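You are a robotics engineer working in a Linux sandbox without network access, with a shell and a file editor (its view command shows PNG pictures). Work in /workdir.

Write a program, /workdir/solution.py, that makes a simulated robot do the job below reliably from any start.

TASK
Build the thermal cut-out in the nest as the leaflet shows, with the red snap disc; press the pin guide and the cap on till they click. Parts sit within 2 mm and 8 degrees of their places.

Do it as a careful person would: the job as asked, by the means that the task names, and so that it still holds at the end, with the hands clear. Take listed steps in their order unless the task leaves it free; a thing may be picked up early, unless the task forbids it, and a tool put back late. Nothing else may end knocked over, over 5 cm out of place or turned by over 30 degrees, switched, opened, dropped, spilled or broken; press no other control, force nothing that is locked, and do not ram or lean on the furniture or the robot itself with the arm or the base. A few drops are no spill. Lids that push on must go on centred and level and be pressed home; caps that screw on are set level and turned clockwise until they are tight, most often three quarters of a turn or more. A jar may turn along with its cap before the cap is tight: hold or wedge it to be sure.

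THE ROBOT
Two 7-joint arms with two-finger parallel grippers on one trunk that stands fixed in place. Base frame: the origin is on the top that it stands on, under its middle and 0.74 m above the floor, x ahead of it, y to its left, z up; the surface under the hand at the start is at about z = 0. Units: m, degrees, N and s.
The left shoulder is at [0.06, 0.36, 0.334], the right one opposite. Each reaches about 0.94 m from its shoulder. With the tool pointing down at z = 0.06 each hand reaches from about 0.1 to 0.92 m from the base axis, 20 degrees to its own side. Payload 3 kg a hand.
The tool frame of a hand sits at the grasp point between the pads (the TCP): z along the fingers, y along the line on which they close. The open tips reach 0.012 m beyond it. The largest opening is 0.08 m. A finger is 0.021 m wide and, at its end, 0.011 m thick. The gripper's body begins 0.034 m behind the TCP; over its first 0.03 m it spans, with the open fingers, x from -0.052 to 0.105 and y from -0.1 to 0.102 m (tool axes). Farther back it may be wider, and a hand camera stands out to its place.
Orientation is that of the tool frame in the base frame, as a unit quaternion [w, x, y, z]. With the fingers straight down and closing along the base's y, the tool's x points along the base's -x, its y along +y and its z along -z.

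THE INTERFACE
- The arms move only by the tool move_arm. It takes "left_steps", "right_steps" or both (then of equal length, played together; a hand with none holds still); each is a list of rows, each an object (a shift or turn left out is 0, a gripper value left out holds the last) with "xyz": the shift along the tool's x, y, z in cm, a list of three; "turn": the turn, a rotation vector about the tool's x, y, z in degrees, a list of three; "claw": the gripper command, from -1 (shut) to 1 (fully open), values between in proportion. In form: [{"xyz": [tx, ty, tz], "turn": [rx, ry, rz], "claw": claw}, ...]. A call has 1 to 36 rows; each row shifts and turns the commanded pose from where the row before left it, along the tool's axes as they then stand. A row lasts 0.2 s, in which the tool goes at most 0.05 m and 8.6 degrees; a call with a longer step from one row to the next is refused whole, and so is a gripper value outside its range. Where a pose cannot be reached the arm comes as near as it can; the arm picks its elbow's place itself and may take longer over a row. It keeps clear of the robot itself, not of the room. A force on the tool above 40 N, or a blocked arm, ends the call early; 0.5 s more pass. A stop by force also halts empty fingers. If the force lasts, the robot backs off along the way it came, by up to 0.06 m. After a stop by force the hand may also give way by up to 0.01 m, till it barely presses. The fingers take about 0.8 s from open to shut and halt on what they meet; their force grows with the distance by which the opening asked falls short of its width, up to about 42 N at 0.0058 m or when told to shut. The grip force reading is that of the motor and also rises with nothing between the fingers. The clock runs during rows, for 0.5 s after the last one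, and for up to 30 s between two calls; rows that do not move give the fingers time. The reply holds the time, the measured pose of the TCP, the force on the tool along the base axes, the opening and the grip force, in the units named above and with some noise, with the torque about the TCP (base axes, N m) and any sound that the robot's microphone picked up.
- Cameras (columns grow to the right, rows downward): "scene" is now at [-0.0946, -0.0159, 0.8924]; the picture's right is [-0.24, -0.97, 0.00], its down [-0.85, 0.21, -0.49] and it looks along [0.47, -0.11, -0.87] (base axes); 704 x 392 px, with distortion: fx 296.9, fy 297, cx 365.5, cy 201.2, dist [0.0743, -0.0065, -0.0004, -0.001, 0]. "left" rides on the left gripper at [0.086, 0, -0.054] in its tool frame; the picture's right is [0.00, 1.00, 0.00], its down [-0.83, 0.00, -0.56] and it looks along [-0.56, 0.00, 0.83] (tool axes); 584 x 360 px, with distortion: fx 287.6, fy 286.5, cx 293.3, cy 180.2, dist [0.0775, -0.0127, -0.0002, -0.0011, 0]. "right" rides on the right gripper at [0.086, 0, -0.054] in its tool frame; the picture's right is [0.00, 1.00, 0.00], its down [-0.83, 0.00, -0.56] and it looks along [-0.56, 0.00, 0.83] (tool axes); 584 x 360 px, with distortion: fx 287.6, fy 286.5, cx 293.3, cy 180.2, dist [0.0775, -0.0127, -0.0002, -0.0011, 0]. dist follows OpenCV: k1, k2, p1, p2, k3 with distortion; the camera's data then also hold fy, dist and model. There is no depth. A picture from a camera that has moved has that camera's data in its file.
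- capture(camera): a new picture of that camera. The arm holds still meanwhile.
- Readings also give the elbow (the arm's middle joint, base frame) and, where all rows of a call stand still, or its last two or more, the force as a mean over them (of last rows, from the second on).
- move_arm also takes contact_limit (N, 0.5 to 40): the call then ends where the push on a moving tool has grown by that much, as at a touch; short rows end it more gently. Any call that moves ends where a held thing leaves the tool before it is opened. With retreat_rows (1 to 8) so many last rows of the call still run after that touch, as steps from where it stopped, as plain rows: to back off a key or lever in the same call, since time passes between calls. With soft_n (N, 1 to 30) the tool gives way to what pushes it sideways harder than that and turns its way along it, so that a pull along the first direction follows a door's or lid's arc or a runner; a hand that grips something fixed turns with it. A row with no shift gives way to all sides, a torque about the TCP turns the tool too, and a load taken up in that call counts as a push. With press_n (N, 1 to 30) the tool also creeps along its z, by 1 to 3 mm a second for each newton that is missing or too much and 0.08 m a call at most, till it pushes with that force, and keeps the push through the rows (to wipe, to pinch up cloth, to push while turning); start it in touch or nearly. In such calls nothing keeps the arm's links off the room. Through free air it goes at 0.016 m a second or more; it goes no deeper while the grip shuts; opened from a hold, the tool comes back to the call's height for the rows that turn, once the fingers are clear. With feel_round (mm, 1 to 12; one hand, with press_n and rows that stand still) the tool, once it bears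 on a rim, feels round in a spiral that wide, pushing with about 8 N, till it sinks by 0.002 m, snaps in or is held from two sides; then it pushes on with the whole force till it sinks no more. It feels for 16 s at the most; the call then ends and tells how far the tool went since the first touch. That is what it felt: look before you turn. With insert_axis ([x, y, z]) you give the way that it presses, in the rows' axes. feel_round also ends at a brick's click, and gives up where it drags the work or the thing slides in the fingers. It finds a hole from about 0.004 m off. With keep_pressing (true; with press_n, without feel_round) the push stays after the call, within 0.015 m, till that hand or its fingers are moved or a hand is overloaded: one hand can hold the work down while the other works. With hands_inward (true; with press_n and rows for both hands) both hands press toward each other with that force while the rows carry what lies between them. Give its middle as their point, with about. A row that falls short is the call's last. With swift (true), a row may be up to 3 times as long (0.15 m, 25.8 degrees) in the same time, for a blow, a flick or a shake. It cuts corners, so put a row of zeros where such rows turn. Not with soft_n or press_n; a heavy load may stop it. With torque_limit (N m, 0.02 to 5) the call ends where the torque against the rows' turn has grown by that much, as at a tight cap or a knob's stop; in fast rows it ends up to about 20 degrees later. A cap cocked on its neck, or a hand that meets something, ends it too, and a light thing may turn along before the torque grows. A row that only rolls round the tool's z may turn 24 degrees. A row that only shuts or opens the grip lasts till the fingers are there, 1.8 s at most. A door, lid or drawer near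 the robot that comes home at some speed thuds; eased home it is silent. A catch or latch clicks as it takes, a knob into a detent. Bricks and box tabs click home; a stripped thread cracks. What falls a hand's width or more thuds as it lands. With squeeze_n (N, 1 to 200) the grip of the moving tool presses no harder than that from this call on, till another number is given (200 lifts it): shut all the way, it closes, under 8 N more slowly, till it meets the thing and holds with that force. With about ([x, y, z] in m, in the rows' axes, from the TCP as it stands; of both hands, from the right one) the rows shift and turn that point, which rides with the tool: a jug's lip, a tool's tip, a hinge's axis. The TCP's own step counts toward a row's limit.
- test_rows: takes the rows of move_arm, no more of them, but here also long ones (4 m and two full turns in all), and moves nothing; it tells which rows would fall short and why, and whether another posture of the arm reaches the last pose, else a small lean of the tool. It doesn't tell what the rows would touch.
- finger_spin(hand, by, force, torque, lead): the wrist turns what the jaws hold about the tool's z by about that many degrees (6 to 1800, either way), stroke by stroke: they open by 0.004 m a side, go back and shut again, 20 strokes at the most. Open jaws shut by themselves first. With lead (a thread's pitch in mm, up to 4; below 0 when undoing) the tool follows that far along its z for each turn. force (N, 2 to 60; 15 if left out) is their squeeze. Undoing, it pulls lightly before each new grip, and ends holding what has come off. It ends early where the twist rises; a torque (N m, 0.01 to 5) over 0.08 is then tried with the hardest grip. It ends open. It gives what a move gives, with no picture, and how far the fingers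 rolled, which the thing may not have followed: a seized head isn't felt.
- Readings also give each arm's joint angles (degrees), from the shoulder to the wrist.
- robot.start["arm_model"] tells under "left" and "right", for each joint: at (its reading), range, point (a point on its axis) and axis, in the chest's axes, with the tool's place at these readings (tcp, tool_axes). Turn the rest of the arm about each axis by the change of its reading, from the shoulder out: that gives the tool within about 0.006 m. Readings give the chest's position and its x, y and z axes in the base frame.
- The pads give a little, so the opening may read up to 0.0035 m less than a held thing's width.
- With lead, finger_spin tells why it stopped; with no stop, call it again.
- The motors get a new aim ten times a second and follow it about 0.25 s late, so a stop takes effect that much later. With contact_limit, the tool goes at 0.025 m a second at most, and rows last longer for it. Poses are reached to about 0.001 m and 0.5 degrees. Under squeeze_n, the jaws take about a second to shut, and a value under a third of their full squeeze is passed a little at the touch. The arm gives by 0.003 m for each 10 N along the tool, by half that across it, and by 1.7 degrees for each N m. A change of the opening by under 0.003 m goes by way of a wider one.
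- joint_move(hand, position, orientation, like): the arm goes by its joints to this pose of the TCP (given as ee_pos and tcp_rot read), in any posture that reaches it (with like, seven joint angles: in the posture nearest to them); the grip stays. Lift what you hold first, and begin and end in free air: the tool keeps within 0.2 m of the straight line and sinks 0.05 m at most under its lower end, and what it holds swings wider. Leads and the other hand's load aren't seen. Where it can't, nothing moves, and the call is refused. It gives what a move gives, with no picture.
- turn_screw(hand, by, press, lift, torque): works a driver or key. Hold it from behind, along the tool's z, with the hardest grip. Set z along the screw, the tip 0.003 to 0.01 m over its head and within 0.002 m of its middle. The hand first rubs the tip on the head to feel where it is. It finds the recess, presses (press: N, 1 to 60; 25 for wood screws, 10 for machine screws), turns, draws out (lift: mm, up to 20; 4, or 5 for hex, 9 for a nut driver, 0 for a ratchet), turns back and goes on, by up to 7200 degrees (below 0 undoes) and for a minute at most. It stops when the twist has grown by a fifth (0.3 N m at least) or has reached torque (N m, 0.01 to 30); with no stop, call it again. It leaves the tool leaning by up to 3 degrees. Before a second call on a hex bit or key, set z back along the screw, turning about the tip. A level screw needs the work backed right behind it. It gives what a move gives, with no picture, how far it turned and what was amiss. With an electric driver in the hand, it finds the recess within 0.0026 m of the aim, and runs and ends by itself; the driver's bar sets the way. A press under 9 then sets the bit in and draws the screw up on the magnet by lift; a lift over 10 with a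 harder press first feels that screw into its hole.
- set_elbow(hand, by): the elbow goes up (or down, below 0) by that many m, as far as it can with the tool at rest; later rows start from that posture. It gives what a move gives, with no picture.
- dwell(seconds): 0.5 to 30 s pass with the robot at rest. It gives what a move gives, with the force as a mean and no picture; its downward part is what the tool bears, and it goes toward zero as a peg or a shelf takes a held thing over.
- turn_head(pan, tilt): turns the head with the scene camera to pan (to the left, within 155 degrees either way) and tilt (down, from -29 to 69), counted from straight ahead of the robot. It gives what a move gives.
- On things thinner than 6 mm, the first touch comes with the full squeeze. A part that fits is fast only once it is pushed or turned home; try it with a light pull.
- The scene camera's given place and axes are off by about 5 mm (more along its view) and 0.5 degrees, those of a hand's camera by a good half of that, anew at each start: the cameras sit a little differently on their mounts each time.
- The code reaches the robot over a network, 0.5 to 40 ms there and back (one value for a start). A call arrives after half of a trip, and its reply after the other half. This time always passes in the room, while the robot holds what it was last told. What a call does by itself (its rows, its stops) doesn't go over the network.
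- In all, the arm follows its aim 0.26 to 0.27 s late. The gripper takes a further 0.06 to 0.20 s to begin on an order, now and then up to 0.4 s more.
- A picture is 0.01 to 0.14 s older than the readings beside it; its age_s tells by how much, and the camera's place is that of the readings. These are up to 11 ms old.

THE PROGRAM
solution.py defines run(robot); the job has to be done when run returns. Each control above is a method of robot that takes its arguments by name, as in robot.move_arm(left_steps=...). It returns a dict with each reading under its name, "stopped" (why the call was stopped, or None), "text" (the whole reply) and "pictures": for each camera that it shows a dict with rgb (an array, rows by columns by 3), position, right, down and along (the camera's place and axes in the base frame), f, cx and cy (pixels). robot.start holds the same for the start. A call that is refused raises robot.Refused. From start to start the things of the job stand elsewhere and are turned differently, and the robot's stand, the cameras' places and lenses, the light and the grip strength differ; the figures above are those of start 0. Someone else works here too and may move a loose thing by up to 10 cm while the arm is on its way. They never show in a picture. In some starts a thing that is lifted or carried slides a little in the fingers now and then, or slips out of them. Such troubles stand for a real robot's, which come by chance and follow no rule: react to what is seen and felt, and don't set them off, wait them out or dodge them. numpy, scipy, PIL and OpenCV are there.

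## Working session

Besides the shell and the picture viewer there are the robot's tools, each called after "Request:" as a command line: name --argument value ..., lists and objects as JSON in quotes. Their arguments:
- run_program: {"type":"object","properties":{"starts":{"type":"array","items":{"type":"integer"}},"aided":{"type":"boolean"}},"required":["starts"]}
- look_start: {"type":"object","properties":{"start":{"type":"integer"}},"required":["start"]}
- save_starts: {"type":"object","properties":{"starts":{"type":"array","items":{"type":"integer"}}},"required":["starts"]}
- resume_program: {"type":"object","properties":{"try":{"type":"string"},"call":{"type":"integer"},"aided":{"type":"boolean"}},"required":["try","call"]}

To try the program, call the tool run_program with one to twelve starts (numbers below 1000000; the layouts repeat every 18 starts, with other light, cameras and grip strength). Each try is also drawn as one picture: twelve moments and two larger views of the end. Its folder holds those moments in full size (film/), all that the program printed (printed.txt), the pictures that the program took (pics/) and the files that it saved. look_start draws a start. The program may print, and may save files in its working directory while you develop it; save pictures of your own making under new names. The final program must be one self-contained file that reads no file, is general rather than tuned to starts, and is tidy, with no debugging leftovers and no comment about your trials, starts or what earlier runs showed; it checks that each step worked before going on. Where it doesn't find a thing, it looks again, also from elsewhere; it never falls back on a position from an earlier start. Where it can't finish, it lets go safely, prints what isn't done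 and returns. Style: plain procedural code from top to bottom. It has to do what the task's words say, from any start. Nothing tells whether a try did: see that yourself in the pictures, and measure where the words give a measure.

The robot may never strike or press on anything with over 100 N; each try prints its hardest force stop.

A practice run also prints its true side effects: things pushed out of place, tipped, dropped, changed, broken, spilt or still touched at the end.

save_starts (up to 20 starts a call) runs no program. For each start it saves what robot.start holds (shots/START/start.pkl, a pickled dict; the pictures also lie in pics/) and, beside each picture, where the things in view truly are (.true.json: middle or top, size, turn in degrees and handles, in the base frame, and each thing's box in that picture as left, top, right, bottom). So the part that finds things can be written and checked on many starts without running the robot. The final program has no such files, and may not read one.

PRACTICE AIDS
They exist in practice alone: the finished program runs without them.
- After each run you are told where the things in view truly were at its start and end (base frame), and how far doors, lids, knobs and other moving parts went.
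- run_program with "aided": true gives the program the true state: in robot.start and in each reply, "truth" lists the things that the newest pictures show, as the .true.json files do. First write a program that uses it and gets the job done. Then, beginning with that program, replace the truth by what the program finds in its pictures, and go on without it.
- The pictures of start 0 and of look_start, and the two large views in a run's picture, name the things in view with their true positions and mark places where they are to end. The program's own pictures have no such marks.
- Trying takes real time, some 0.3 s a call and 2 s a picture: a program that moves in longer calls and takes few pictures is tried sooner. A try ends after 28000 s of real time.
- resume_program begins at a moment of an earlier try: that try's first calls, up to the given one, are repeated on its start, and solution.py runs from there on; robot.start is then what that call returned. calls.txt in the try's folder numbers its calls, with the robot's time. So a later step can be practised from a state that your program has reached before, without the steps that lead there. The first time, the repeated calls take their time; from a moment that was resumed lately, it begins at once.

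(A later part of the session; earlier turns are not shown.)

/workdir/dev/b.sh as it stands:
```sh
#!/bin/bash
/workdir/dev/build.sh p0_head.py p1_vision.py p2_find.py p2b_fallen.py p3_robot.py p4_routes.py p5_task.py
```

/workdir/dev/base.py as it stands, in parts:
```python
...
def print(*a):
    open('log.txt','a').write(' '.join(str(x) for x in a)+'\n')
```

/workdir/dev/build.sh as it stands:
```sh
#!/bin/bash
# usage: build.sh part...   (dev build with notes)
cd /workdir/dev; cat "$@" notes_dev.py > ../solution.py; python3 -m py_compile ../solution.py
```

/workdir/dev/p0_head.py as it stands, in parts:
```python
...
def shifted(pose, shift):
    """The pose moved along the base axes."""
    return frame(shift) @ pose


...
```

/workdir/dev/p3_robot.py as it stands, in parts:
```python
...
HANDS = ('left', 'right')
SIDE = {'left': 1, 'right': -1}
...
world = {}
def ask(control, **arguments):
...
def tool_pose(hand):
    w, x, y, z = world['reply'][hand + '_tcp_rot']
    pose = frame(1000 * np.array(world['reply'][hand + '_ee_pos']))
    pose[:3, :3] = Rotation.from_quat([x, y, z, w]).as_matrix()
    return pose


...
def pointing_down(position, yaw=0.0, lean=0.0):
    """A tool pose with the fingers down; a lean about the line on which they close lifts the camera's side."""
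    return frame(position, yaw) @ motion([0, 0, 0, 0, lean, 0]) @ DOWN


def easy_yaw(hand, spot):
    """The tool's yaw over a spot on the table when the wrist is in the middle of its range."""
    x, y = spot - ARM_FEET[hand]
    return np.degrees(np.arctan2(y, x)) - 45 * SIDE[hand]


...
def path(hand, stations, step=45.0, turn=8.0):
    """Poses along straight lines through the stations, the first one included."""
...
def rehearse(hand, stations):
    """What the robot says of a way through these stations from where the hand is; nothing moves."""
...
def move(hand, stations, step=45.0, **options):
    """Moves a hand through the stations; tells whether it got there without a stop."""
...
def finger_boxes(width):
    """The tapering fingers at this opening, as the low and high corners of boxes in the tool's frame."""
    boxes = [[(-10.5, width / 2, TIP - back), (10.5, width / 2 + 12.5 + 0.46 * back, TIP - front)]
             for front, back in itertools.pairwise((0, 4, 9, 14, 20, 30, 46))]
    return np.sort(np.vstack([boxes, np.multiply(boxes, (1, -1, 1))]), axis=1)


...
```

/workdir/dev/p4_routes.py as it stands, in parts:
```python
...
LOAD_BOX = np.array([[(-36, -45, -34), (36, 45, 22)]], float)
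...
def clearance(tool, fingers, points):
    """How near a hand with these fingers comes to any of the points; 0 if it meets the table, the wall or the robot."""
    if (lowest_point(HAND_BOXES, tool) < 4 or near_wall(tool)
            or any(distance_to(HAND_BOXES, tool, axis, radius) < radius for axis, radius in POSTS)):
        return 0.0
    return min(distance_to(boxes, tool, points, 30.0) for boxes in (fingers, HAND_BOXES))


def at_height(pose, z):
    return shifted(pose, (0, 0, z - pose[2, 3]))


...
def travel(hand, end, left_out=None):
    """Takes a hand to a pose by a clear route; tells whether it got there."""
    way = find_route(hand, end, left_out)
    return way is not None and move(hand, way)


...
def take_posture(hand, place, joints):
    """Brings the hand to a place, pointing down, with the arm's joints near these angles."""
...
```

```bash
cd /workdir; awk -F'[][ ]' '$2>=333 && $2<=535' runs/045_start181/log.txt | grep -v "test right" | cut -c1-330 | head -90
```

```text
[333 393s 315w] placed terminal [249.91  32.41  22.    89.26   0.  ] [-0.14  0.16  0.    0.    0.   -0.7 ] 0.65
[336 397s 317w]    test left [  33.09 -131.9    19.1   171.24    0.  ] row 5, 6 (row 5: the arm would meet the robot's body; short by 0.125 m and 0.0 degrees; no clear posture reaches the last pose from here; it does with the tool turned by [9.0, -12.0, 0.0] degrees about the base axes)
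[337 397s 318w]    test left [  33.09 -131.9    19.1   156.24    0.  ] row 5, 6 (row 5: the arm would meet the robot's body; short by 0.133 m and 0.0 degrees; no clear posture reaches the last pose from here; it does with the tool turned by [-5.0, 14.0, 0.0] degrees about the base axes)
[338 397s 319w]    test left [  33.09 -131.9    19.1   141.24    0.  ] row 5, 6 (row 5: the arm would meet the robot's body; short by 0.123 m and 0.0 degrees; no clear posture reaches the last pose from here; it does with the tool turned by [-12.0, 9.0, 0.0] degrees about the base axes)
[339 397s 323w]    test left [  33.09 -131.9    19.1   126.24    0.  ] row 2, 3 (row 2: the arm would meet the robot's body; short by 0.129 m and 42.0 degrees; no clear posture reaches the last pose from here; it does with the tool turned by [-15.0, 2.0, 0.0] degrees about the base axes)
[484 397s 381w]    test left [  33.09 -131.9    16.6   171.24    0.  ] row 5, 6 (row 5: the arm would meet the robot's body; short by 0.125 m and 0.0 degrees; no clear posture reaches the last pose from here; it does with the tool turned by [9.0, -12.0, 0.0] degrees about the base axes)
[485 397s 382w]    test left [  33.09 -131.9    16.6   156.24    0.  ] row 5, 6 (row 5: the arm would meet the robot's body; short by 0.133 m and 0.0 degrees; no clear posture reaches the last pose from here; it does with the tool turned by [-5.0, 14.0, 0.0] degrees about the base axes)
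[486 397s 382w]    test left [  33.09 -131.9    16.6   141.24    0.  ] row 5, 6 (row 5: the arm would meet the robot's body; short by 0.123 m and 0.0 degrees; no clear posture reaches the last pose from here; it does with the tool turned by [-12.0, 9.0, 0.0] degrees about the base axes)
[487 397s 383w]    test left [  33.09 -131.9    16.6   126.24    0.  ] row 2, 3 (row 2: the arm would meet the robot's body; short by 0.129 m and 42.0 degrees; no clear posture reaches the last pose from here; it does with the tool turned by [-15.0, 2.0, 0.0] degrees about the base axes)
[488 397s 383w]    test left [  33.09 -131.9    16.6   111.24    0.  ] row 3, 4 (row 3: the arm would meet the robot's body; short by 0.127 m and 45.0 degrees; no clear posture reaches the last pose from here; it does with the tool turned by [-14.0, -5.0, 0.0] degrees about the base axes)
[489 397s 384w]    test left [  33.09 -131.9    16.6    96.24    0.  ] row 3, 4 (row 3: joint 1 at its end (1 is at the shoulder); short by 0.147 m and 55.0 degrees; no clear posture reaches the last pose from here; it does with the tool turned by [-15.0, -2.0, 0.0] degrees about the base axes)
[490 397s 385w]    test left [  33.09 -131.9    16.6    81.24    0.  ] row 3, 4, 5 (row 3: the arm would meet the robot's body; short by 0.013 m and 7.0 degrees; no clear posture reaches the last pose from here; it does with the tool turned by [-15.0, 2.0, 0.0] degrees about the base axes)
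[491 397s 386w]    test left [  35.58 -132.29   18.41  171.24   12.  ] row 5, 6 (row 5: the arm would meet the robot's body; short by 0.093 m and 0.0 degrees; another posture of the arm reaches the last pose)
[492 397s 386w]    test left [  35.58 -132.29   18.41  171.24   12.  ] row 4, 5 (row 4: the arm would meet the robot's body; short by 0.131 m and 0.0 degrees; another posture of the arm reaches the last pose)
[493 397s 387w]    test left [  35.58 -132.29   18.41  171.24   12.  ] row 4, 5 (row 4: the arm would meet the robot's body; short by 0.031 m and 0.0 degrees; another posture of the arm reaches the last pose)
[494 397s 387w]    test left [  35.58 -132.29   18.41  171.24   12.  ] row 4, 5 (row 4: the arm would meet the robot's body; short by 0.069 m and 0.0 degrees; another posture of the arm reaches the last pose)
[495 397s 388w]    test left [  35.58 -132.29   18.41  171.24   12.  ] row 4, 5 (row 4: the arm would meet the other arm; short by 0.036 m and 0.0 degrees; another posture of the arm reaches the last pose)
[496 397s 389w]    test left [  35.58 -132.29   18.41  171.24   12.  ] row 4, 5 (row 4: the arm would meet the other arm; short by 0.032 m and 0.0 degrees; another posture of the arm reaches the last pose)
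[497 397s 389w]    test left [  35.39 -132.92   18.41  156.24   12.  ] row 2, 3 (row 2: the arm would meet the robot's body; short by 0.223 m and 65.0 degrees; another posture of the arm reaches the last pose)
[498 397s 390w]    test left [  35.39 -132.92   18.41  156.24   12.  ] row 5, 6 (row 5: the arm would meet the robot's body; short by 0.098 m and 0.0 degrees; another posture of the arm reaches the last pose)
[499 397s 390w]    test left [  35.39 -132.92   18.41  156.24   12.  ] row 4, 5 (row 4: the arm would meet the robot's body; short by 0.152 m and 0.0 degrees; another posture of the arm reaches the last pose)
[500 397s 391w]    test left [  35.39 -132.92   18.41  156.24   12.  ] row 2, 3 (row 2: the arm would meet the robot's body; short by 0.067 m and 20.0 degrees; another posture of the arm reaches the last pose)
[502 397s 392w] plan aside bridge left [  35.39 -132.92   18.41  156.24   12.  ] to [ 200.   -149.87    0.     91.24    0.  ] cost 2.58
[504 419s 393w]    test left [  33.09 -131.9   130.    156.24    0.  ] row 5 (row 5: the arm would meet the robot's body; short by 0.09 m and 0.0 degrees; another posture of the arm reaches the last pose)
[505 419s 393w]    test left [  33.09 -131.9   130.    156.24    0.  ] row 4 (row 4: the arm would meet the robot's body; short by 0.1 m and 0.0 degrees; another posture of the arm reaches the last pose)
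[506 419s 394w]    test left [  33.09 -131.9   130.    156.24    0.  ] row 4, 5 (row 4: the arm would meet the robot's body; short by 0.071 m and 0.0 degrees; another posture of the arm reaches the last pose)
[507 419s 394w]    test left [  33.09 -131.9   130.    156.24    0.  ] row 4, 5 (row 4: the arm would meet the robot's body; short by 0.071 m and 0.0 degrees; another posture of the arm reaches the last pose)
[508 419s 395w]    test left [  33.09 -131.9   130.    156.24    0.  ] row 2, 3 (row 2: the arm would meet the robot's body; short by 0.016 m and 5.0 degrees; another posture of the arm reaches the last pose)
[509 419s 395w]    test left [  33.09 -131.9   130.    156.24    0.  ] row 4, 5 (row 4: the arm would meet the robot's body; short by 0.016 m and 0.0 degrees; another posture of the arm reaches the last pose)
[510 419s 396w]    test left [  33.09 -131.9   130.    156.24    0.  ] row 4, 5 (row 4: the arm would meet the robot's body; short by 0.058 m and 0.0 degrees; another posture of the arm reaches the last pose)
[511 419s 396w]    test left [  78.85 -152.05  130.    156.24    0.  ] row 2 (row 2: the arm would meet the robot's body; short by 0.093 m and 27.0 degrees; another posture of the arm reaches the last pose)
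[512 419s 397w]    test left [  78.85 -152.05  130.    156.24    0.  ] row 5 (row 5: the arm would meet the robot's body; short by 0.091 m and 0.0 degrees; another posture of the arm reaches the last pose)
[513 419s 397w]    test left [  78.85 -152.05  130.    156.24    0.  ] row 4 (row 4: the arm would meet the robot's body; short by 0.1 m and 0.0 degrees; another posture of the arm reaches the last pose)
[514 419s 399w]    test left [  78.85 -152.05  130.    156.24    0.  ] row 2, 3, 4, 5 (row 2: the arm would meet the other arm; short by 0.028 m and 0.0 degrees; another posture of the arm reaches the last pose)
[515 419s 399w]    test left [  78.85 -152.05  130.    156.24    0.  ] row 2, 3 (row 2: the arm would meet the robot's body; short by 0.074 m and 23.0 degrees; another posture of the arm reaches the last pose)
[516 419s 399w]    test left [  78.85 -152.05  130.    156.24    0.  ] row 4, 5 (row 4: the arm would meet the robot's body; short by 0.071 m and 0.0 degrees; another posture of the arm reaches the last pose)
[517 419s 400w]    test left [  78.85 -152.05  130.    156.24    0.  ] row 4, 5 (row 4: the arm would meet the robot's body; short by 0.073 m and 0.0 degrees; another posture of the arm reaches the last pose)
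[518 419s 401w]    test left [  78.85 -152.05  130.    156.24    0.  ] row 2, 3, 4, 5, 6 (row 2: the arm would meet the other arm; short by 0.028 m and 0.0 degrees; another posture of the arm reaches the last pose)
[519 419s 402w]    test left [  78.85 -152.05  130.    156.24    0.  ] row 2, 3 (row 2: the arm would meet the other arm; short by 0.047 m and 15.0 degrees; another posture of the arm reaches the last pose)
[520 419s 402w]    test left [  78.85 -152.05  130.    156.24    0.  ] row 4, 5 (row 4: the arm would meet the other arm; short by 0.059 m and 0.0 degrees; another posture of the arm reaches the last pose)
[521 419s 403w]    test left [  78.85 -152.05  130.    156.24    0.  ] row 4, 5 (row 4: the arm would meet the other arm; short by 0.056 m and 0.0 degrees; another posture of the arm reaches the last pose)
[522 419s 404w]    test left [  78.85 -152.05  130.    156.24    0.  ] row 2, 3, 4, 5, 6 (row 2: the arm would meet the other arm; short by 0.028 m and 0.0 degrees; another posture of the arm reaches the last pose)
[523 419s 405w]    test left [ 124.62 -172.19  130.    156.24    0.  ] row 2 (row 2: the arm would meet the other arm; short by 0.006 m and 2.0 degrees; no clear posture reaches the last pose from here; it does with the tool turned by [-6.0, -14.0, 0.0] degrees about the base axes)
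[524 419s 406w]    test left [  78.85 -152.05  290.    156.24   10.  ] row 2 (row 2: the arm would meet the other arm; short by 0.053 m and 16.0 degrees; no clear posture reaches the last pose from here)
[525 419s 406w]    test left [ 124.62 -172.19  290.    156.24    0.  ] row 2 (row 2: the arm would meet the other arm; short by 0.066 m and 21.0 degrees; no clear posture reaches the last pose from here)
[527 423s 407w]    test left [  57.57 -130.25  143.2   101.87    0.  ] row 3 (row 3: the arm would meet the robot's body; short by 0.076 m and 30.0 degrees; no clear posture reaches the last pose from here; it does with the tool turned by [-8.0, -13.0, 0.0] degrees about the base axes)
[528 423s 407w]    test left [  55.38 -170.19  183.2   101.87    0.  ] row 3 (row 3: the arm would meet the robot's body; short by 0.094 m and 35.0 degrees; no clear posture reaches the last pose from here; it does with the tool turned by [-15.0, -3.0, 0.0] degrees about the base axes)
[529 423s 408w]    test left [  53.2  -210.13  223.2   101.87    0.  ] row 3 (row 3: the arm would meet the other arm; short by 0.105 m and 37.0 degrees; no clear posture reaches the last pose from here)
[530 423s 409w]    test left [  32.04 -184.12  195.2  -178.13    0.  ] row 5 (row 5: the arm would meet the other arm; short by 0.125 m and 0.0 degrees; no clear posture reaches the last pose from here; it does with the tool turned by [1.0, -30.0, 0.0] degrees about the base axes)
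[531 423s 409w]    test left [  29.85 -224.06  235.2  -178.13    0.  ] row 5 (row 5: the arm would meet the other arm; short by 0.155 m and 0.0 degrees; no clear posture reaches the last pose from here)
[532 423s 410w]    test left [  35.51 -204.97  228.44  -98.13    0.  ] row 2 (row 2: the arm would meet the robot's body; short by 0.095 m and 13.0 degrees; no clear posture reaches the last pose from here)
[533 423s 411w]    test left [  43.65 -171.8   173.55  -18.13    0.  ] row 2, 3, 4 (row 2: the arm would meet the other arm; short by 0.057 m and 0.0 degrees; no clear posture reaches the last pose from here; it does with the tool turned by [-14.0, 5.0, 0.0] degrees about the base axes)
[534 423s 412w]    test left [  41.47 -211.74  213.55  -18.13    0.  ] row 4 (row 4: the arm would meet the robot's body; short by 0.14 m and 0.0 degrees; no clear posture reaches the last pose from here)
[534 423s 412w] RECOVER bridge [  33.09 -131.9 ] 0 False False 0
[534 423s 412w] no plan bridge 0
```

```bash
cd /workdir; for r in 041_start163 035_start145 034_start127 031_start109; do echo $r; grep -B14 -A4 "plan bridge" runs/$r/log.txt | grep -v "test right" | cut -c1-250; done
```

```text
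041_start163
[233 247s 336w]    seen terminal [ 259.82 -189.01    0.    -35.98    0.  ] moved 0.76 score 0.70 0.70
[233 247s 336w]    seen cap [ 268.24 -106.6     0.     -0.      0.  ] moved 1.93 score 0.61 0.61
[238 251s 339w] hover terminal [ 259.98 -188.8     0.    -35.95    0.  ] [0.   0.26 0.   0.   0.   0.03] 0.70
[241 254s 340w]    settled 2 [ 0.17  0.59  0.7  -0.04 -0.11 -0.05]
[246 260s 343w]    settled 3 [-0.37  0.36  0.8   0.    0.   -0.05]
[247 261s 344w] gripped terminal opening 11.10 [ 0.37 -0.36 -0.8   0.    0.    0.05]
[252 266s 348w] held terminal opening 11.10 sag -0.50 0.56
[252 266s 348w]    truth terminal [ 0.12 -0.39  0.47] tilt 0 yaw -0.16
[252 266s 348w] carrier [-0.51 -0.6   0.    0.    0.   -0.28] 0.58
[253 267s 349w]    settled 0 [-0.32  0.14  0.5   0.24  0.08  0.32]
[254 271s 351w] lowered [0. 0.] [ 0.22 -0.65  0.2  -0.24 -0.08 -0.32] [-0.5, -0.1, -0.6]
[255 272s 352w] drawn [-0.48  0.46  0.1  -0.24 -0.08 -0.32] [-0.4, 0.8, 0.6]
[260 277s 356w] placed terminal [250.19 -11.57  22.   -89.03   0.  ] [-0.01  0.71  0.    0.    0.    1.13] 0.60
[261 277s 356w]    test left [  35.01 -132.37   19.1   171.48    0.  ] row 3 (row 3: the arm would meet the robot's body; short by 0.004 m and 0.0 degrees; another posture of the arm reaches the last pose)
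[263 277s 357w] plan bridge left [  35.01 -132.37   19.1   171.48    0.  ] cost 0.85
[268 285s 361w]    seen bridge [  34.87 -131.79    0.     -8.47    0.  ] moved 0.60 score 0.75 0.75
[273 288s 364w] hover bridge [  34.25 -132.1     0.     -8.43    0.  ] [-0.57 -0.4   0.    0.    0.    0.03] 0.77
[275 290s 365w]    settled 1 [ 0.03 -0.11 -0.2   0.25  0.33  0.06]
[281 297s 367w]    settled 4 [ 0.02 -0.21  0.1  -0.35 -0.09 -0.06]
035_start145
[232 277s 323w] hover terminal [ 262.   -191.32    0.    -34.82    0.  ] [0.46 0.43 0.   0.   0.   0.5 ] 0.70
[239 284s 327w]    settled 5 [-0.02 -0.39  0.3   0.36  0.01 -0.34]
[242 287s 329w]    settled 1 [ 0.16 -0.15  0.3  -0.04  0.25  0.27]
[243 289s 330w] gripped terminal opening 10.50 [-0.16  0.15 -0.3   0.04 -0.25  0.34]
[248 293s 336w] held terminal opening 10.50 sag 0.00 0.62
[248 293s 336w]    truth terminal [-0.31  0.36  0.09] tilt 0 yaw -0.16
[248 293s 336w] carrier [-0.26  0.23  0.    0.    0.   -0.36] 0.65
[251 296s 338w]    settled 2 [-0.33  0.25 -0.2   0.29 -0.17  0.27]
[252 299s 340w] lowered [0. 0.] [-0.1   0.34 -5.8  -0.29  0.17 -0.27] [-0.3, -0.3, 0.0]
[253 301s 342w] lowered [0. 0.] [-0.07  0.75 -0.   -0.29  0.17 -0.27] [0.3, -0.2, 0.4]
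[254 302s 343w] drawn [-0.97  0.35  0.1  -0.29  0.17 -0.27] [0.8, 0.7, -0.1]
[259 307s 347w] placed terminal [250.57 -11.01  22.   -89.61   0.  ] [-0.17  0.6   0.    0.    0.    0.49] 0.64
[260 307s 347w]    test left [  35.24 -132.61   19.1   171.01    0.  ] row 3 (row 3: the arm would meet the robot's body; short by 0.014 m and 0.0 degrees; no clear posture reaches the last pose from here; it does with the tool turned by [9.0, -12.0,
[261 307s 348w]    test left [  35.24 -132.61   19.1    -8.99    0.  ] row 2, 3 (row 2: the arm would meet the robot's body; short by 0.016 m and 5.0 degrees; no clear posture reaches the last pose from here; it does with the tool turned by [2.0, 15.
[263 307s 349w] plan bridge left [  35.24 -132.61   19.1   156.01    0.  ] cost 1.85
[268 315s 354w]    seen bridge [  35.08 -131.94    0.     -8.57    0.  ] moved 0.69 score 0.84 0.84
[273 319s 357w] hover bridge [  34.71 -131.79    0.     -8.68    0.  ] [-0.39  0.09  0.    0.    0.   -0.12] 0.77
[275 320s 358w]    settled 1 [ 0.5  -0.12 -0.9  -0.09  0.14  0.03]
[278 324s 360w]    settled 1 [-0.18  0.07 -0.5  -0.11  0.02 -0.55]
034_start127
[384 390s 1013w] hover terminal [ 260.89 -189.26    0.    -45.41    0.  ] [ 0.83 -0.4   0.    0.    0.   -0.17] 0.67
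[387 393s 1014w]    settled 2 [-0.38  0.28 -0.   -0.04 -0.11 -0.13]
[389 395s 1016w]    settled 0 [-0.09  0.42  0.2   0.34  0.23 -0.13]
[390 397s 1017w] gripped terminal opening 10.60 [ 0.09 -0.42 -0.2  -0.34 -0.23  0.13]
[395 402s 1022w] held terminal opening 10.60 sag 0.00 0.57
[395 402s 1022w]    truth terminal [-0.68 -0.36 -0.06] tilt 0 yaw -0.84
[395 402s 1023w] carrier [-0.19  0.    0.    0.    0.    0.33] 0.54
[402 409s 1028w]    settled 5 [ 0.63 -0.57 -0.71  0.39  0.01  0.3 ]
[403 411s 1030w] lowered [0. 0.] [-0.05 -0.18 -5.6  -0.39 -0.18 -0.3 ] [0.5, -2.2, 0.4]
[404 414s 1032w] lowered [0. 0.] [ 0.07 -0.22  0.3  -0.39 -0.01 -0.3 ] [0.5, -0.2, -0.5]
[405 415s 1032w] drawn [-0.03 -0.11 -0.8  -0.39 -0.01 -0.3 ] [0.1, 0.0, -0.6]
[410 420s 1037w] placed terminal [249.2  -10.81  22.   -90.7    0.  ] [-1.16 -0.19  0.    0.    0.   -0.72] 0.64
[411 420s 1038w]    test left [  32.68 -131.76   19.1   171.6     0.  ] row 5 (row 5: the arm would meet the robot's body; short by 0.037 m and 0.0 degrees; no clear posture reaches the last pose from here; it does with the tool turned by [9.0, -12.0
[412 420s 1039w]    test left [  32.68 -131.76   19.1    -8.4     0.  ] row 2, 3 (row 2: the arm would meet the robot's body; short by 0.016 m and 5.0 degrees; no clear posture reaches the last pose from here; it does with the tool turned by [2.0, 15
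[414 420s 1040w] plan bridge left [  32.68 -131.76   19.1   156.6     0.  ] cost 1.84
[419 428s 1044w]    seen bridge [  35.2  -132.09    0.     -8.41    0.  ] moved 2.55 score 0.80 0.80
[424 432s 1048w] hover bridge [  34.31 -131.75    0.     -8.98    0.  ] [-0.93  0.21  0.    0.    0.   -0.57] 0.73
[426 434s 1049w]    settled 1 [-0.16  0.35 -0.1   0.25  0.06 -0.15]
[433 441s 1052w]    settled 5 [-0.14 -0.32  0.6   0.06 -0.25 -0.15]
031_start109
[191 254s 315w]    settled 1 [ 0.06 -0.01  0.6  -0.18 -0.19  0.3 ]
[195 259s 318w]    settled 3 [ 0.03  0.13  0.    0.25  0.04 -0.06]
[196 261s 319w] gripped terminal opening 10.70 [ 0.1  -0.1   0.2  -0.25 -0.04  0.06]
[201 266s 325w] held terminal opening 10.70 sag -0.50 0.59
[201 266s 325w]    truth terminal [-0.31 -0.31 -0.64] tilt 0 yaw -0.32
[201 266s 325w] carrier [-0.36  0.09  0.    0.    0.   -0.16] 0.65
[202 267s 326w]    settled 0 [-0.11 -0.12 -0.3   0.15  0.04  0.04]
[203 271s 329w] lowered [0. 0.] [ 0.71  0.02 -0.    0.01 -0.04 -0.04] [-0.5, 0.5, -0.1]
[208 276s 332w] placed terminal [250.08 -11.45  22.   -89.98   0.  ] [-0.86  0.01  0.    0.    0.   -0.26] 0.72
[209 276s 333w]    test left [  34.54 -132.52   19.1   171.41    0.  ] row 3 (row 3: the arm would meet the robot's body; short by 0.009 m and 0.0 degrees; no clear posture reaches the last pose from here; it does with the tool turned by [15.0, -2.0,
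[210 276s 334w]    test left [  34.54 -132.52   19.1    -8.59    0.  ] row 2, 3 (row 2: the arm would meet the robot's body; short by 0.016 m and 5.0 degrees; no clear posture reaches the last pose from here; it does with the tool turned by [2.0, 15.
[211 276s 334w]    test left [  34.54 -132.52   19.1  -173.59    0.  ] row 5 (row 5: the arm would meet the robot's body; short by 0.02 m and 0.0 degrees; no clear posture reaches the last pose from here; it does with the tool turned by [9.0, 12.0, 0
[212 276s 335w]    test left [  34.54 -132.52   19.1  -158.59    0.  ] row 5 (row 5: the arm would meet the robot's body; short by 0.026 m and 0.0 degrees; no clear posture reaches the last pose from here; it does with the tool turned by [14.0, 5.0, 
[213 276s 335w]    test left [  34.54 -132.52   19.1  -143.59    0.  ] row 5 (row 5: the arm would meet the robot's body; short by 0.038 m and 0.0 degrees; no clear posture reaches the last pose from here; it does with the tool turned by [12.0, 9.0, 
[215 276s 337w] plan bridge left [  34.54 -132.52   19.1   156.41    0.  ] cost 1.85
[220 286s 343w]    seen bridge [  34.82 -131.78    0.     -8.55    0.  ] moved 0.80 score 0.84 0.84
[225 290s 345w] hover bridge [  34.57 -132.      0.     -8.54    0.  ] [-0.22 -0.26  0.    0.    0.    0.  ] 0.77
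[228 292s 347w]    settled 2 [ 0.14  0.38 -0.6  -0.2   0.16 -0.23]
[229 294s 348w]    settled 0 [ 0.23  0.34 -0.4  -0.09  0.14 -0.23]
```

```bash
cd /workdir; cat dev/rep.py; python3 dev/rep.py 041_start163 258 284 left J | cut -c1-220; python3 dev/rep.py 034_start127 408 436 left J | cut -c1-220
```

```text
import re,sys
t=open(f'/workdir/runs/{sys.argv[1]}/replies.txt').read()
parts=re.split(r'\n(?=\d+ [a-z_]+ \{)',t)
a,b=int(sys.argv[2]),int(sys.argv[3]); hand=sys.argv[4] if len(sys.argv)>4 else ''
for p in parts:
    L=p.split('\n'); n=int(L[0].split()[0])
    if not a<=n<=b: continue
    d=dict(l.split(': ',1) for l in L[1:] if ': ' in l)
    s=L[0]
    for h in ('left','right'):
        if h+'_ee_pos' in d and (h==hand or not hand and h in L[0]): s+=' | '+' '.join(d.get(h+k,'') for k in ('_ee_pos','_wrist_force','_opening'))+(' J'+d[h+'_joint angles'] if len(sys.argv)>5 else '')
    print(s,*[l[:200] for l in L[1:] if any(k in l for k in ('stopped','heard','short','refus'))])
258 move_arm {'left_steps': 3, 'squeeze_n': 200} | [0.2485, -0.0255, 0.0669] [-0.4, 0.6, -0.1] 0.0797 J[29.8, 16.7, 28.9, 149.0, -27.2, 17.9, -6.0]
259 dwell {'seconds': 0.5} | [0.2485, -0.0255, 0.0669] [-0.9, 0.2, -0.2] 0.0797 J[29.8, 16.7, 28.9, 149.0, -27.2, 17.9, -6.0]
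260 capture {'camera': 'left'}
261 test_rows {'left_steps': 3} left hand would fall short: row 3 (row 3: the arm would meet the robot's body; short by 0.004 m and 0.0 degrees; another posture of the arm reaches the last pose)
262 test_rows {'left_steps': 5}
263 test_rows {'left_steps': 10}
264 move_arm {'left_steps': 3, 'squeeze_n': 200} | [0.2485, -0.0255, 0.0669] [-0.3, 0.0, 0.3] 0.016 J[29.8, 16.7, 28.9, 149.0, -27.2, 17.9, -6.0]
265 test_rows {'left_steps': 2}
266 move_arm {'left_steps': 14} | [0.0366, -0.1326, 0.1319] [0.0, 1.0, -1.0] 0.016 J[15.7, 44.1, 75.4, 133.9, -59.2, 51.5, -56.4]
267 dwell {'seconds': 0.5} | [0.0367, -0.1326, 0.1316] [0.1, -1.3, -0.5] 0.016 J[15.7, 44.1, 75.3, 134.0, -59.2, 51.3, -56.2]
268 capture {'camera': 'left'}
269 test_rows {'left_steps': 2}
270 move_arm {'left_steps': 3} | [0.036, -0.1311, 0.0527] [-1.6, 0.8, 0.8] 0.016 J[23.5, 52.5, 63.7, 131.4, -71.9, 48.2, -49.7]
271 move_arm {'left_steps': 4, 'contact_limit': 4} | [0.0348, -0.1313, 0.0336] [0.3, -0.5, 0.6] 0.016 J[22.9, 58.9, 63.9, 130.0, -78.2, 51.5, -47.2]
272 dwell {'seconds': 0.5} | [0.0347, -0.1312, 0.0336] [-0.2, -0.6, 0.1] 0.016 J[22.9, 58.8, 63.9, 130.1, -78.2, 51.5, -47.2]
273 capture {'camera': 'left'}
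274 move_arm {'left_steps': 1} | [0.0341, -0.1314, 0.0336] [0.7, 1.5, 0.1] 0.016 J[22.3, 60.0, 64.6, 130.0, -79.1, 52.7, -46.9]
275 move_arm {'left_steps': 2} | [0.0342, -0.1322, 0.0317] [0.2, -0.7, -0.6] 0.016 J[22.4, 60.1, 64.2, 130.0, -79.8, 52.1, -46.5]
276 move_arm {'left_steps': 4, 'contact_limit': 3} | [0.0347, -0.1323, 0.0235] [0.3, -0.3, -0.1] 0.016 J[21.2, 64.3, 65.2, 129.3, -83.3, 55.1, -45.7]
277 move_arm {'left_steps': 3, 'contact_limit': 3} | [0.0346, -0.1324, 0.0236] [0.1, -0.1, 0.8] 0.016 J[21.2, 64.3, 65.2, 129.3, -83.3, 55.1, -45.7]
278 move_arm {'left_steps': 2} | [0.0346, -0.1324, 0.0236] [0.2, -0.1, -0.2] 0.016 J[21.2, 64.3, 65.2, 129.3, -83.3, 55.1, -45.7]
279 move_arm {'left_steps': 2} | [0.0341, -0.1325, 0.0203] [0.2, 0.4, -0.2] 0.016 J[18.9, 70.8, 68.1, 129.0, -88.0, 61.2, -44.9]
280 move_arm {'left_steps': 2} | [0.034, -0.1326, 0.0206] [-0.3, 0.2, 0.7] 0.016 J[18.9, 70.7, 68.1, 129.0, -88.0, 61.2, -44.9]
281 move_arm {'left_steps': 2} | [0.0342, -0.1323, 0.0192] [-0.4, 0.1, -0.2] 0.016 J[19.1, 70.7, 68.0, 128.7, -87.5, 61.4, -45.2]
282 move_arm {'left_steps': 3, 'squeeze_n': 200} | [0.034, -0.1324, 0.0193] [0.5, -0.7, 0.3] 0.0063 J[19.0, 70.8, 68.0, 128.7, -87.4, 61.2, -45.4]
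283 test_rows {'left_steps': 5}
284 move_arm {'left_steps': 24} | [0.2488, 0.0106, 0.0676] [-0.4, -0.4, -0.5] 0.0063 J[-26.6, 55.0, 74.4, 148.3, -81.4, 52.7, 23.9]
408 move_arm {'left_steps': 3, 'squeeze_n': 200} | [0.2475, -0.0259, 0.0661] [-1.3, -1.3, -0.1] 0.0797 J[40.3, 15.4, 19.9, 149.7, -20.6, 16.2, -10.3]
409 dwell {'seconds': 0.5} | [0.2475, -0.0259, 0.0661] [0.1, -0.1, 0.6] 0.0797 J[40.3, 15.4, 19.9, 149.7, -20.6, 16.2, -10.3]
410 capture {'camera': 'left'}
411 test_rows {'left_steps': 5} left hand would fall short: row 5 (row 5: the arm would meet the robot's body; short by 0.037 m and 0.0 degrees; no clear posture reaches the last pose from here; it does with the tool tur
412 test_rows {'left_steps': 3} left hand would fall short: row 2, 3 (row 2: the arm would meet the robot's body; short by 0.016 m and 5.0 degrees; no clear posture reaches the last pose from here; it does with the tool 
413 test_rows {'left_steps': 3}
414 test_rows {'left_steps': 6}
415 move_arm {'left_steps': 3, 'squeeze_n': 200} | [0.2475, -0.0259, 0.0662] [-0.3, 0.3, -0.6] 0.0163 J[40.3, 15.4, 19.9, 149.7, -20.6, 16.2, -10.3]
416 test_rows {'left_steps': 2}
417 move_arm {'left_steps': 16} | [0.0337, -0.1295, 0.1331] [0.5, -0.9, 0.9] 0.0163 J[15.2, 43.7, 76.0, 134.8, -59.5, 50.8, -70.9]
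418 dwell {'seconds': 0.5} | [0.0335, -0.1292, 0.1329] [0.0, -0.7, 0.1] 0.0163 J[15.2, 43.7, 75.9, 134.9, -59.5, 50.7, -70.6]
419 capture {'camera': 'left'}
420 test_rows {'left_steps': 2}
421 move_arm {'left_steps': 3} | [0.0356, -0.1295, 0.0543] [-0.4, 0.4, -0.3] 0.0163 J[23.1, 52.1, 63.9, 132.0, -72.4, 47.7, -64.3]
422 move_arm {'left_steps': 4, 'contact_limit': 4} | [0.0344, -0.1311, 0.0334] [-0.3, -0.3, -0.1] 0.0163 J[22.8, 58.7, 63.8, 130.3, -78.8, 51.1, -61.8]
423 dwell {'seconds': 0.5} | [0.0342, -0.1313, 0.0339] [-0.2, -0.4, -1.2] 0.0163 J[22.8, 58.7, 63.9, 130.3, -78.8, 51.1, -61.8]
424 capture {'camera': 'left'}
425 move_arm {'left_steps': 1} | [0.0343, -0.1313, 0.0339] [0.0, -0.5, -0.6] 0.0163 J[22.8, 58.7, 63.9, 130.3, -78.8, 51.1, -62.3]
426 move_arm {'left_steps': 2} | [0.0346, -0.1315, 0.0318] [-0.1, -0.1, -0.1] 0.0163 J[22.0, 60.5, 64.6, 130.1, -80.2, 52.6, -62.0]
427 move_arm {'left_steps': 4, 'contact_limit': 3} | [0.033, -0.1308, 0.0209] [0.2, -0.5, 0.7] 0.0163 J[20.1, 67.2, 66.4, 129.4, -85.6, 57.6, -60.7]
428 move_arm {'left_steps': 2, 'contact_limit': 3} | [0.0355, -0.1321, 0.0187] [-0.8, 0.4, -0.7] 0.0163 J[20.3, 67.4, 66.1, 128.8, -85.1, 57.9, -61.3]
429 move_arm {'left_steps': 2} | [0.0341, -0.1329, 0.0181] [-0.5, 0.2, 0.0] 0.0163 J[18.5, 72.6, 68.7, 128.6, -88.8, 63.2, -60.1]
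430 move_arm {'left_steps': 2} | [0.0328, -0.1316, 0.0177] [-0.5, 0.2, 0.2] 0.0163 J[18.4, 72.5, 68.6, 129.0, -89.5, 62.6, -60.1]
431 move_arm {'left_steps': 2} | [0.0349, -0.1314, 0.0188] [0.1, 0.0, -0.4] 0.0163 J[17.9, 72.5, 68.6, 129.1, -89.1, 62.4, -60.7]
432 move_arm {'left_steps': 2} | [0.0352, -0.131, 0.02] [-1.0, -0.6, 0.1] 0.0163 J[17.9, 72.4, 68.8, 129.0, -88.4, 62.7, -60.4]
433 move_arm {'left_steps': 2} | [0.0343, -0.1321, 0.0197] [-0.4, -0.2, -0.4] 0.0163 J[18.3, 72.1, 68.7, 129.1, -89.1, 62.5, -60.3]
434 move_arm {'left_steps': 3, 'squeeze_n': 200} | [0.0342, -0.1321, 0.0198] [-0.1, -0.2, 1.1] 0.0065 J[18.3, 72.1, 68.7, 129.1, -89.1, 62.5, -60.3]
435 test_rows {'left_steps': 3}
436 move_arm {'left_steps': 16} | [0.2505, 0.0111, 0.0684] [0.3, -0.2, 0.5] 0.0069 J[-27.6, 57.8, 75.4, 148.2, -83.4, 55.8, 8.9]
```

```bash
cd /workdir; cat > dev/e14.py <<'E'


def run(robot):
    world.update(robot=robot, reply=robot.start, table={}, loose=[], built=[], mistaken=[], mislaid={}, failed=[],
                 holding=None, popped=False, leaflet=None, clutter=np.zeros((0, 2)))
    world['aim'] = {hand: tool_pose(hand) for hand in HANDS}
    for hand in HANDS:
        move(hand, [at_height(world['aim'][hand], max(330, world['aim'][hand][2, 3]))])
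    for hand in HANDS:
        take_posture(hand, pointing_down((360, 420 * SIDE[hand], 360)), [-20, -40, 0, 150, 0, 68, -20])
    hand = 'left'
    out = open('res.txt', 'w')
    for x, y in ((35, -132), (15, -160), (69, -244), (96, -99), (67, -121), (50, -190), (110, 0), (90, -50), (67, 121), (35, 132), (60, 60)):
        for yaw in range(0, 360, 30):
            end = pointing_down((x, y, 19), yaw)
            if clearance(end, finger_boxes(16), np.zeros((0, 3))) < 1:
                continue
            start = world['aim'][hand]
            line = ''
            for via in (None, (275, y, 80), (250, 0, 80), (275, y, 170), (275, y - 80, 80), (200, y, 80)):
                over = at_height(end, 80)
                way = [over, end] if via is None else [shifted(over, via - over[:3, 3]), over, end]
                if not all(clearance(pose, LOAD_BOX, np.zeros((0, 3))) > 9 for pose in path(hand, [start] + way[:-1], 25.0, 12.0)):
                    line += 'x'
                    continue
                text = rehearse(hand, way)
                line += 'Y' if 'fall short' not in text else '-' if 'no clear posture' in text else 'a'
            print(x, y, yaw, line, file=out, flush=True)
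E
dev/build.sh p0_head.py p1_vision.py p2_find.py p2b_fallen.py p3_robot.py p4_routes.py e14.py
```

```text
(no output)
```

Request:
run_program --starts '[181]' --aided true

```text
start 181: the program ran to its end; ended at 19 s after 352 calls; force stops 0; side effects: none; picture: runs/046_start181/film.png
truly, at the start (base frame, m): ceramic body middle [0.163, 0.058, 0.012], turned 32.0 degrees; terminal block middle [0.19, -0.29, 0.007], turned 15.0 degrees; terminal block middle [0.354, -0.091, 0.007], turned 28.0 degrees; contact bridge middle [0.035, -0.132, 0.007], turned 171.0 degrees; red snap disc middle [0.262, 0.148, 0.004], turned -115.0 degrees; pin guide middle [0.352, 0.097, 0.006], turned 46.0 degrees; sensing cap middle [0.268, -0.107, 0.006], turned -77.0 degrees; leaflet middle [0.549, 0.001, 0.133], turned -94.0 degrees; blue snap disc middle [0.37, -0.03, 0.004], turned 90.0 degrees; thumb nut middle [0.39, 0.41, 0.008], turned 90.0 degrees; thumb nut middle [0.33, 0.41, 0.008], turned 90.0 degrees; brass spacer middle [0.39, 0.48, 0.006], turned -90.0 degrees
truly, at the end (base frame, m): ceramic body middle [0.163, 0.058, 0.012], turned 32.0 degrees; terminal block middle [0.19, -0.29, 0.007], turned 15.0 degrees; terminal block middle [0.354, -0.091, 0.007], turned 28.0 degrees; contact bridge middle [0.035, -0.132, 0.007], turned 171.0 degrees; red snap disc middle [0.262, 0.148, 0.004], turned -115.0 degrees; pin guide middle [0.352, 0.097, 0.006], turned 46.0 degrees; sensing cap middle [0.268, -0.107, 0.006], turned -77.0 degrees; dial thermometer middle [0.258, 0.47, 0.041], turned -90.0 degrees; thumb nut middle [0.33, 0.41, 0.008], turned 90.0 degrees; thumb nut middle [0.39, 0.41, 0.008], turned 90.0 degrees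; brass spacer middle [0.33, 0.48, 0.006], turned -90.0 degrees; brass spacer middle [0.39, 0.48, 0.006], turned -90.0 degrees; cartridge heater middle [0.258, 0.532, 0.03], turned -90.0 degrees; ceramic stand-off middle [0.33, 0.545, 0.01], turned -90.0 degrees; ceramic stand-off middle [0.39, 0.545, 0.01], turned -90.0 degrees; finger guard middle [0.39, 0.72, 0.036], turned -90.0 degrees
```

```bash
cd /workdir; dev/b.sh; awk '{k=$1" "$2; s[k]=s[k]" "$3":"$4; if(!(k in o)){o[k]=++n; K[n]=k}} END{for(i=1;i<=n;i++) print K[i], s[K[i]]}' runs/046_start181/res.txt
```

```text
35 -132  60:x-Y--- 90:------ 120:------ 150:xaaaaa 240:x-x--- 330:x-x---
15 -160  0:x---x- 30:x---x- 60:xxaaxx 120:----x- 150:x---x- 180:x---x- 210:x---x- 240:xaaaaa 270:xaaaaa 300:xaaaxa 330:x---x-
96 -99  0:xYYYYY 90:aYYYYY 120:aYYYYY 150:aYYYYY 180:aYYYYY 270:aYYYYY 330:xYYYYY
67 -121  0:x----- 30:xaaaaa 60:aYYaYa 90:aYaaYa 120:aYaaYa 150:aYaaYY 180:aaaaYa 210:x----- 240:x----- 270:x----- 300:x-x--- 330:x-----
50 -190  240:x----- 270:------ 300:xx--xx
110 0  30:xYYYYa 150:aYYYYY 180:aYYYYY 210:aYYYYY 330:YYYYYY
90 -50  120:aYYYYY 150:aYYYYY 180:aYYYYY 300:xYYYYY
67 121  0:aaaaaa 30:aaaaaa 60:--x--- 90:aaaaaa 120:aaaaaa 150:------ 180:aaaaaa 210:aaaaaa 240:aaaaaa 270:aaaaaa 300:aaaaaa 330:------
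35 132  30:aaxaaa 120:aaxaaa 210:aaaaaa 240:aaaaaa 270:aaaaaa 300:aaxaaa
```

```bash
cd /workdir; grep -E "\[ +35\. +-132\. +19\. +(150|120|60)\." runs/046_start181/log.txt | cut -c1-300; grep -E "\[ +67\. +-121\. +19\. +(180|-180|150)\." runs/046_start181/log.txt | cut -c1-300; grep -E "\[ *67\. +121\. +19\. +(0|-0|30)\." runs/046_start181/log.txt | cut -c1-300
```

```text
[5 6s 3w]    test left [  35. -132.   19.   60.    0.] row 6 (row 6: the arm would meet the robot's body; short by 0.009 m and 0.0 degrees; no clear posture reaches the last pose from here; it does with the tool turned by [-14.0, -4.0, 0.0] degrees about the base axes)
[7 6s 5w]    test left [  35. -132.   19.   60.    0.] row 5, 6 (row 5: the arm would meet the robot's body; short by 0.064 m and 91.0 degrees; no clear posture reaches the last pose from here; it does with the tool turned by [-14.0, -4.0, 0.0] degrees about the base axes)
[8 6s 6w]    test left [  35. -132.   19.   60.    0.] row 4, 5, 6 (row 4: the arm would meet the robot's body; short by 0.005 m and 7.0 degrees; no clear posture reaches the last pose from here; it does with the tool turned by [-14.0, -4.0, 0.0] degrees about the base axes)
[9 6s 7w]    test left [  35. -132.   19.   60.    0.] row 4, 5, 6 (row 4: the arm would meet the robot's body; short by 0.008 m and 17.0 degrees; no clear posture reaches the last pose from here; it does with the tool turned by [-14.0, -4.0, 0.0] degrees about the base axes)
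[16 6s 11w]    test left [  35. -132.   19.  120.    0.] row 3, 4 (row 3: the arm would meet the robot's body; short by 0.117 m and 40.0 degrees; no clear posture reaches the last pose from here; it does with the tool turned by [-13.0, -8.0, 0.0] degrees about the base axes)
[17 6s 11w]    test left [  35. -132.   19.  120.    0.] row 4 (row 4: the arm would meet the robot's body; short by 0.033 m and 0.0 degrees; no clear posture reaches the last pose from here; it does with the tool turned by [-13.0, -8.0, 0.0] degrees about the base axes)
[18 6s 12w]    test left [  35. -132.   19.  120.    0.] row 4 (row 4: the arm would meet the robot's body; short by 0.051 m and 0.0 degrees; no clear posture reaches the last pose from here; it does with the tool turned by [-13.0, -8.0, 0.0] degrees about the base axes)
[19 6s 12w]    test left [  35. -132.   19.  120.    0.] row 4 (row 4: the arm would meet the robot's body; short by 0.042 m and 0.0 degrees; no clear posture reaches the last pose from here; it does with the tool turned by [-13.0, -8.0, 0.0] degrees about the base axes)
[20 6s 12w]    test left [  35. -132.   19.  120.    0.] row 4 (row 4: the arm would meet the robot's body; short by 0.019 m and 0.0 degrees; no clear posture reaches the last pose from here; it does with the tool turned by [-13.0, -8.0, 0.0] degrees about the base axes)
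[21 6s 13w]    test left [  35. -132.   19.  120.    0.] row 4 (row 4: the arm would meet the robot's body; short by 0.04 m and 0.0 degrees; no clear posture reaches the last pose from here; it does with the tool turned by [-13.0, -8.0, 0.0] degrees about the base axes)
[22 6s 13w]    test left [  35. -132.   19.  150.    0.] row 3 (row 3: the arm would meet the robot's body; short by 0.038 m and 0.0 degrees; another posture of the arm reaches the last pose)
[23 6s 14w]    test left [  35. -132.   19.  150.    0.] row 3 (row 3: the arm would meet the robot's body; short by 0.052 m and 0.0 degrees; another posture of the arm reaches the last pose)
[24 6s 14w]    test left [  35. -132.   19.  150.    0.] row 3 (row 3: the arm would meet the robot's body; short by 0.041 m and 0.0 degrees; another posture of the arm reaches the last pose)
[25 6s 15w]    test left [  35. -132.   19.  150.    0.] row 3, 4 (row 3: the arm would meet the robot's body; short by 0.133 m and 0.0 degrees; another posture of the arm reaches the last pose)
[26 6s 15w]    test left [  35. -132.   19.  150.    0.] row 3 (row 3: the arm would meet the robot's body; short by 0.039 m and 0.0 degrees; another posture of the arm reaches the last pose)
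[148 6s 69w]    test left [  67. -121.   19.  150.    0.] row 2, 3 (row 2: the arm would meet the robot's body; short by 0.108 m and 33.0 degrees; another posture of the arm reaches the last pose)
[150 6s 69w]    test left [  67. -121.   19.  150.    0.] row 3 (row 3: the arm would meet the robot's body; short by 0.02 m and 0.0 degrees; another posture of the arm reaches the last pose)
[151 6s 70w]    test left [  67. -121.   19.  150.    0.] row 3 (row 3: the arm would meet the robot's body; short by 0.009 m and 0.0 degrees; another posture of the arm reaches the last pose)
[154 6s 71w]    test left [  67. -121.   19.  180.    0.] row 2, 3 (row 2: joint 1 at its end (1 is at the shoulder); short by 0.109 m and 29.0 degrees; another posture of the arm reaches the last pose)
[155 6s 71w]    test left [  67. -121.   19.  180.    0.] row 3 (row 3: the arm would meet the robot's body; short by 0.011 m and 0.0 degrees; another posture of the arm reaches the last pose)
[156 6s 72w]    test left [  67. -121.   19.  180.    0.] row 3 (row 3: the arm would meet the robot's body; short by 0.022 m and 0.0 degrees; another posture of the arm reaches the last pose)
[157 6s 72w]    test left [  67. -121.   19.  180.    0.] row 3 (row 3: the arm would meet the robot's body; short by 0.012 m and 0.0 degrees; another posture of the arm reaches the last pose)
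[159 6s 73w]    test left [  67. -121.   19.  180.    0.] row 3 (row 3: the arm would meet the robot's body; short by 0.009 m and 0.0 degrees; another posture of the arm reaches the last pose)
[249 6s 100w]    test left [ 67. 121.  19.  -0.   0.] row 1, 2, 3 (row 1: the arm would meet the robot's body; short by 0.094 m and 0.0 degrees; another posture of the arm reaches the last pose)
[250 6s 100w]    test left [ 67. 121.  19.  -0.   0.] row 3, 4 (row 3: joint 4 at its end (1 is at the shoulder); short by 0.062 m and 0.0 degrees; another posture of the arm reaches the last pose)
[251 6s 100w]    test left [ 67. 121.  19.  -0.   0.] row 3, 4 (row 3: the arm would meet the robot's body; short by 0.051 m and 0.0 degrees; another posture of the arm reaches the last pose)
[252 6s 101w]    test left [ 67. 121.  19.  -0.   0.] row 2, 3 (row 2: joint 4 at its end (1 is at the shoulder); short by 0.088 m and 0.0 degrees; another posture of the arm reaches the last pose)
[253 6s 101w]    test left [ 67. 121.  19.  -0.   0.] row 3, 4 (row 3: the arm would meet the robot's body; short by 0.057 m and 0.0 degrees; another posture of the arm reaches the last pose)
[254 6s 101w]    test left [ 67. 121.  19.  -0.   0.] row 2, 3, 4 (row 2: joint 2, 4 at its end (1 is at the shoulder); short by 0.198 m and 0.0 degrees; another posture of the arm reaches the last pose)
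[255 6s 101w]    test left [ 67. 121.  19.  30.   0.] row 1, 2, 3 (row 1: joint 2, 4 at its end (1 is at the shoulder); short by 0.083 m and 5.0 degrees; another posture of the arm reaches the last pose)
[256 6s 102w]    test left [ 67. 121.  19.  30.   0.] row 3, 4 (row 3: joint 4 at its end (1 is at the shoulder); short by 0.061 m and 0.0 degrees; another posture of the arm reaches the last pose)
[257 6s 102w]    test left [ 67. 121.  19.  30.   0.] row 3, 4 (row 3: the arm would meet the robot's body; short by 0.051 m and 0.0 degrees; another posture of the arm reaches the last pose)
[258 6s 102w]    test left [ 67. 121.  19.  30.   0.] row 2, 3 (row 2: joint 4 at its end (1 is at the shoulder); short by 0.088 m and 0.0 degrees; another posture of the arm reaches the last pose)
[259 6s 103w]    test left [ 67. 121.  19.  30.   0.] row 3, 4 (row 3: the arm would meet the robot's body; short by 0.057 m and 0.0 degrees; another posture of the arm reaches the last pose)
[260 6s 103w]    test left [ 67. 121.  19.  30.   0.] row 2, 3, 4 (row 2: joint 2, 4 at its end (1 is at the shoulder); short by 0.198 m and 14.0 degrees; another posture of the arm reaches the last pose)
```

```bash
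cd /workdir; cat > dev/e14.py <<'E'


def run(robot):
    world.update(robot=robot, reply=robot.start, table={}, loose=[], built=[], mistaken=[], mislaid={}, failed=[],
                 holding=None, popped=False, leaflet=None, clutter=np.zeros((0, 2)))
    world['aim'] = {hand: tool_pose(hand) for hand in HANDS}
    for hand in HANDS:
        move(hand, [at_height(world['aim'][hand], max(330, world['aim'][hand][2, 3]))])
    for hand in HANDS:
        take_posture(hand, pointing_down((360, 420 * SIDE[hand], 360)), [-20, -40, 0, 150, 0, 68, -20])
    hand = 'left'
    out = open('res.txt', 'w')
    travel(hand, pointing_down((240, -100, 130), easy_yaw(hand, np.array([240, -100]))))
    for by in (0, -0.07, -0.07, -0.07):
        if by:
            ask('set_elbow', hand=hand, by=by)
        print('elbow', world['reply'][hand + '_elbow'], world['reply'][hand + '_joint angles'], file=out)
        for x, y in ((35, -132), (15, -160), (69, -244), (96, -99), (67, -121), (50, -190), (80, -220), (20, -130)):
            line = ''
            for yaw in range(0, 360, 30):
                end = pointing_down((x, y, 19), yaw)
                if clearance(end, finger_boxes(16), np.zeros((0, 3))) < 1:
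                    line += '.. '
                    continue
                start = world['aim'][hand]
                over = at_height(end, 130)
                for way in ([over, end], [shifted(over, start[:3, 3] - over[:3, 3]), over, end]):
                    if not all(clearance(pose, LOAD_BOX, np.zeros((0, 3))) > 9 for pose in path(hand, [start] + way[:-1], 25.0, 12.0)):
                        line += 'x'
                        continue
                    text = rehearse(hand, way)
                    line += 'Y' if 'fall short' not in text else '-' if 'no clear posture' in text else 'a'
                line += ' '
            print('%4d %4d' % (x, y), line, file=out, flush=True)
E
dev/build.sh p0_head.py p1_vision.py p2_find.py p2b_fallen.py p3_robot.py p4_routes.py e14.py
```

```text
(no output)
```

Request:
run_program --starts '[181]' --aided true

```text
start 181: the program ran to its end; ended at 23 s after 369 calls; force stops 0; side effects: none; picture: runs/047_start181/film.png
truly, at the start (base frame, m): ceramic body middle [0.163, 0.058, 0.012], turned 32.0 degrees; terminal block middle [0.19, -0.29, 0.007], turned 15.0 degrees; terminal block middle [0.354, -0.091, 0.007], turned 28.0 degrees; contact bridge middle [0.035, -0.132, 0.007], turned 171.0 degrees; red snap disc middle [0.262, 0.148, 0.004], turned -115.0 degrees; pin guide middle [0.352, 0.097, 0.006], turned 46.0 degrees; sensing cap middle [0.268, -0.107, 0.006], turned -77.0 degrees; leaflet middle [0.549, 0.001, 0.133], turned -94.0 degrees; blue snap disc middle [0.37, -0.03, 0.004], turned 90.0 degrees; thumb nut middle [0.39, 0.41, 0.008], turned 90.0 degrees; thumb nut middle [0.33, 0.41, 0.008], turned 90.0 degrees; brass spacer middle [0.39, 0.48, 0.006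], turned -90.0 degrees
truly, at the end (base frame, m): ceramic body middle [0.163, 0.058, 0.012], turned 32.0 degrees; terminal block middle [0.19, -0.29, 0.007], turned 15.0 degrees; terminal block middle [0.354, -0.091, 0.007], turned 28.0 degrees; contact bridge middle [0.035, -0.132, 0.007], turned 171.0 degrees; red snap disc middle [0.262, 0.148, 0.004], turned -115.0 degrees; pin guide middle [0.352, 0.097, 0.006], turned 46.0 degrees; blue snap disc middle [0.37, -0.03, 0.004], turned 90.0 degrees; leaflet middle [0.549, 0.001, 0.133], turned -94.0 degrees
```

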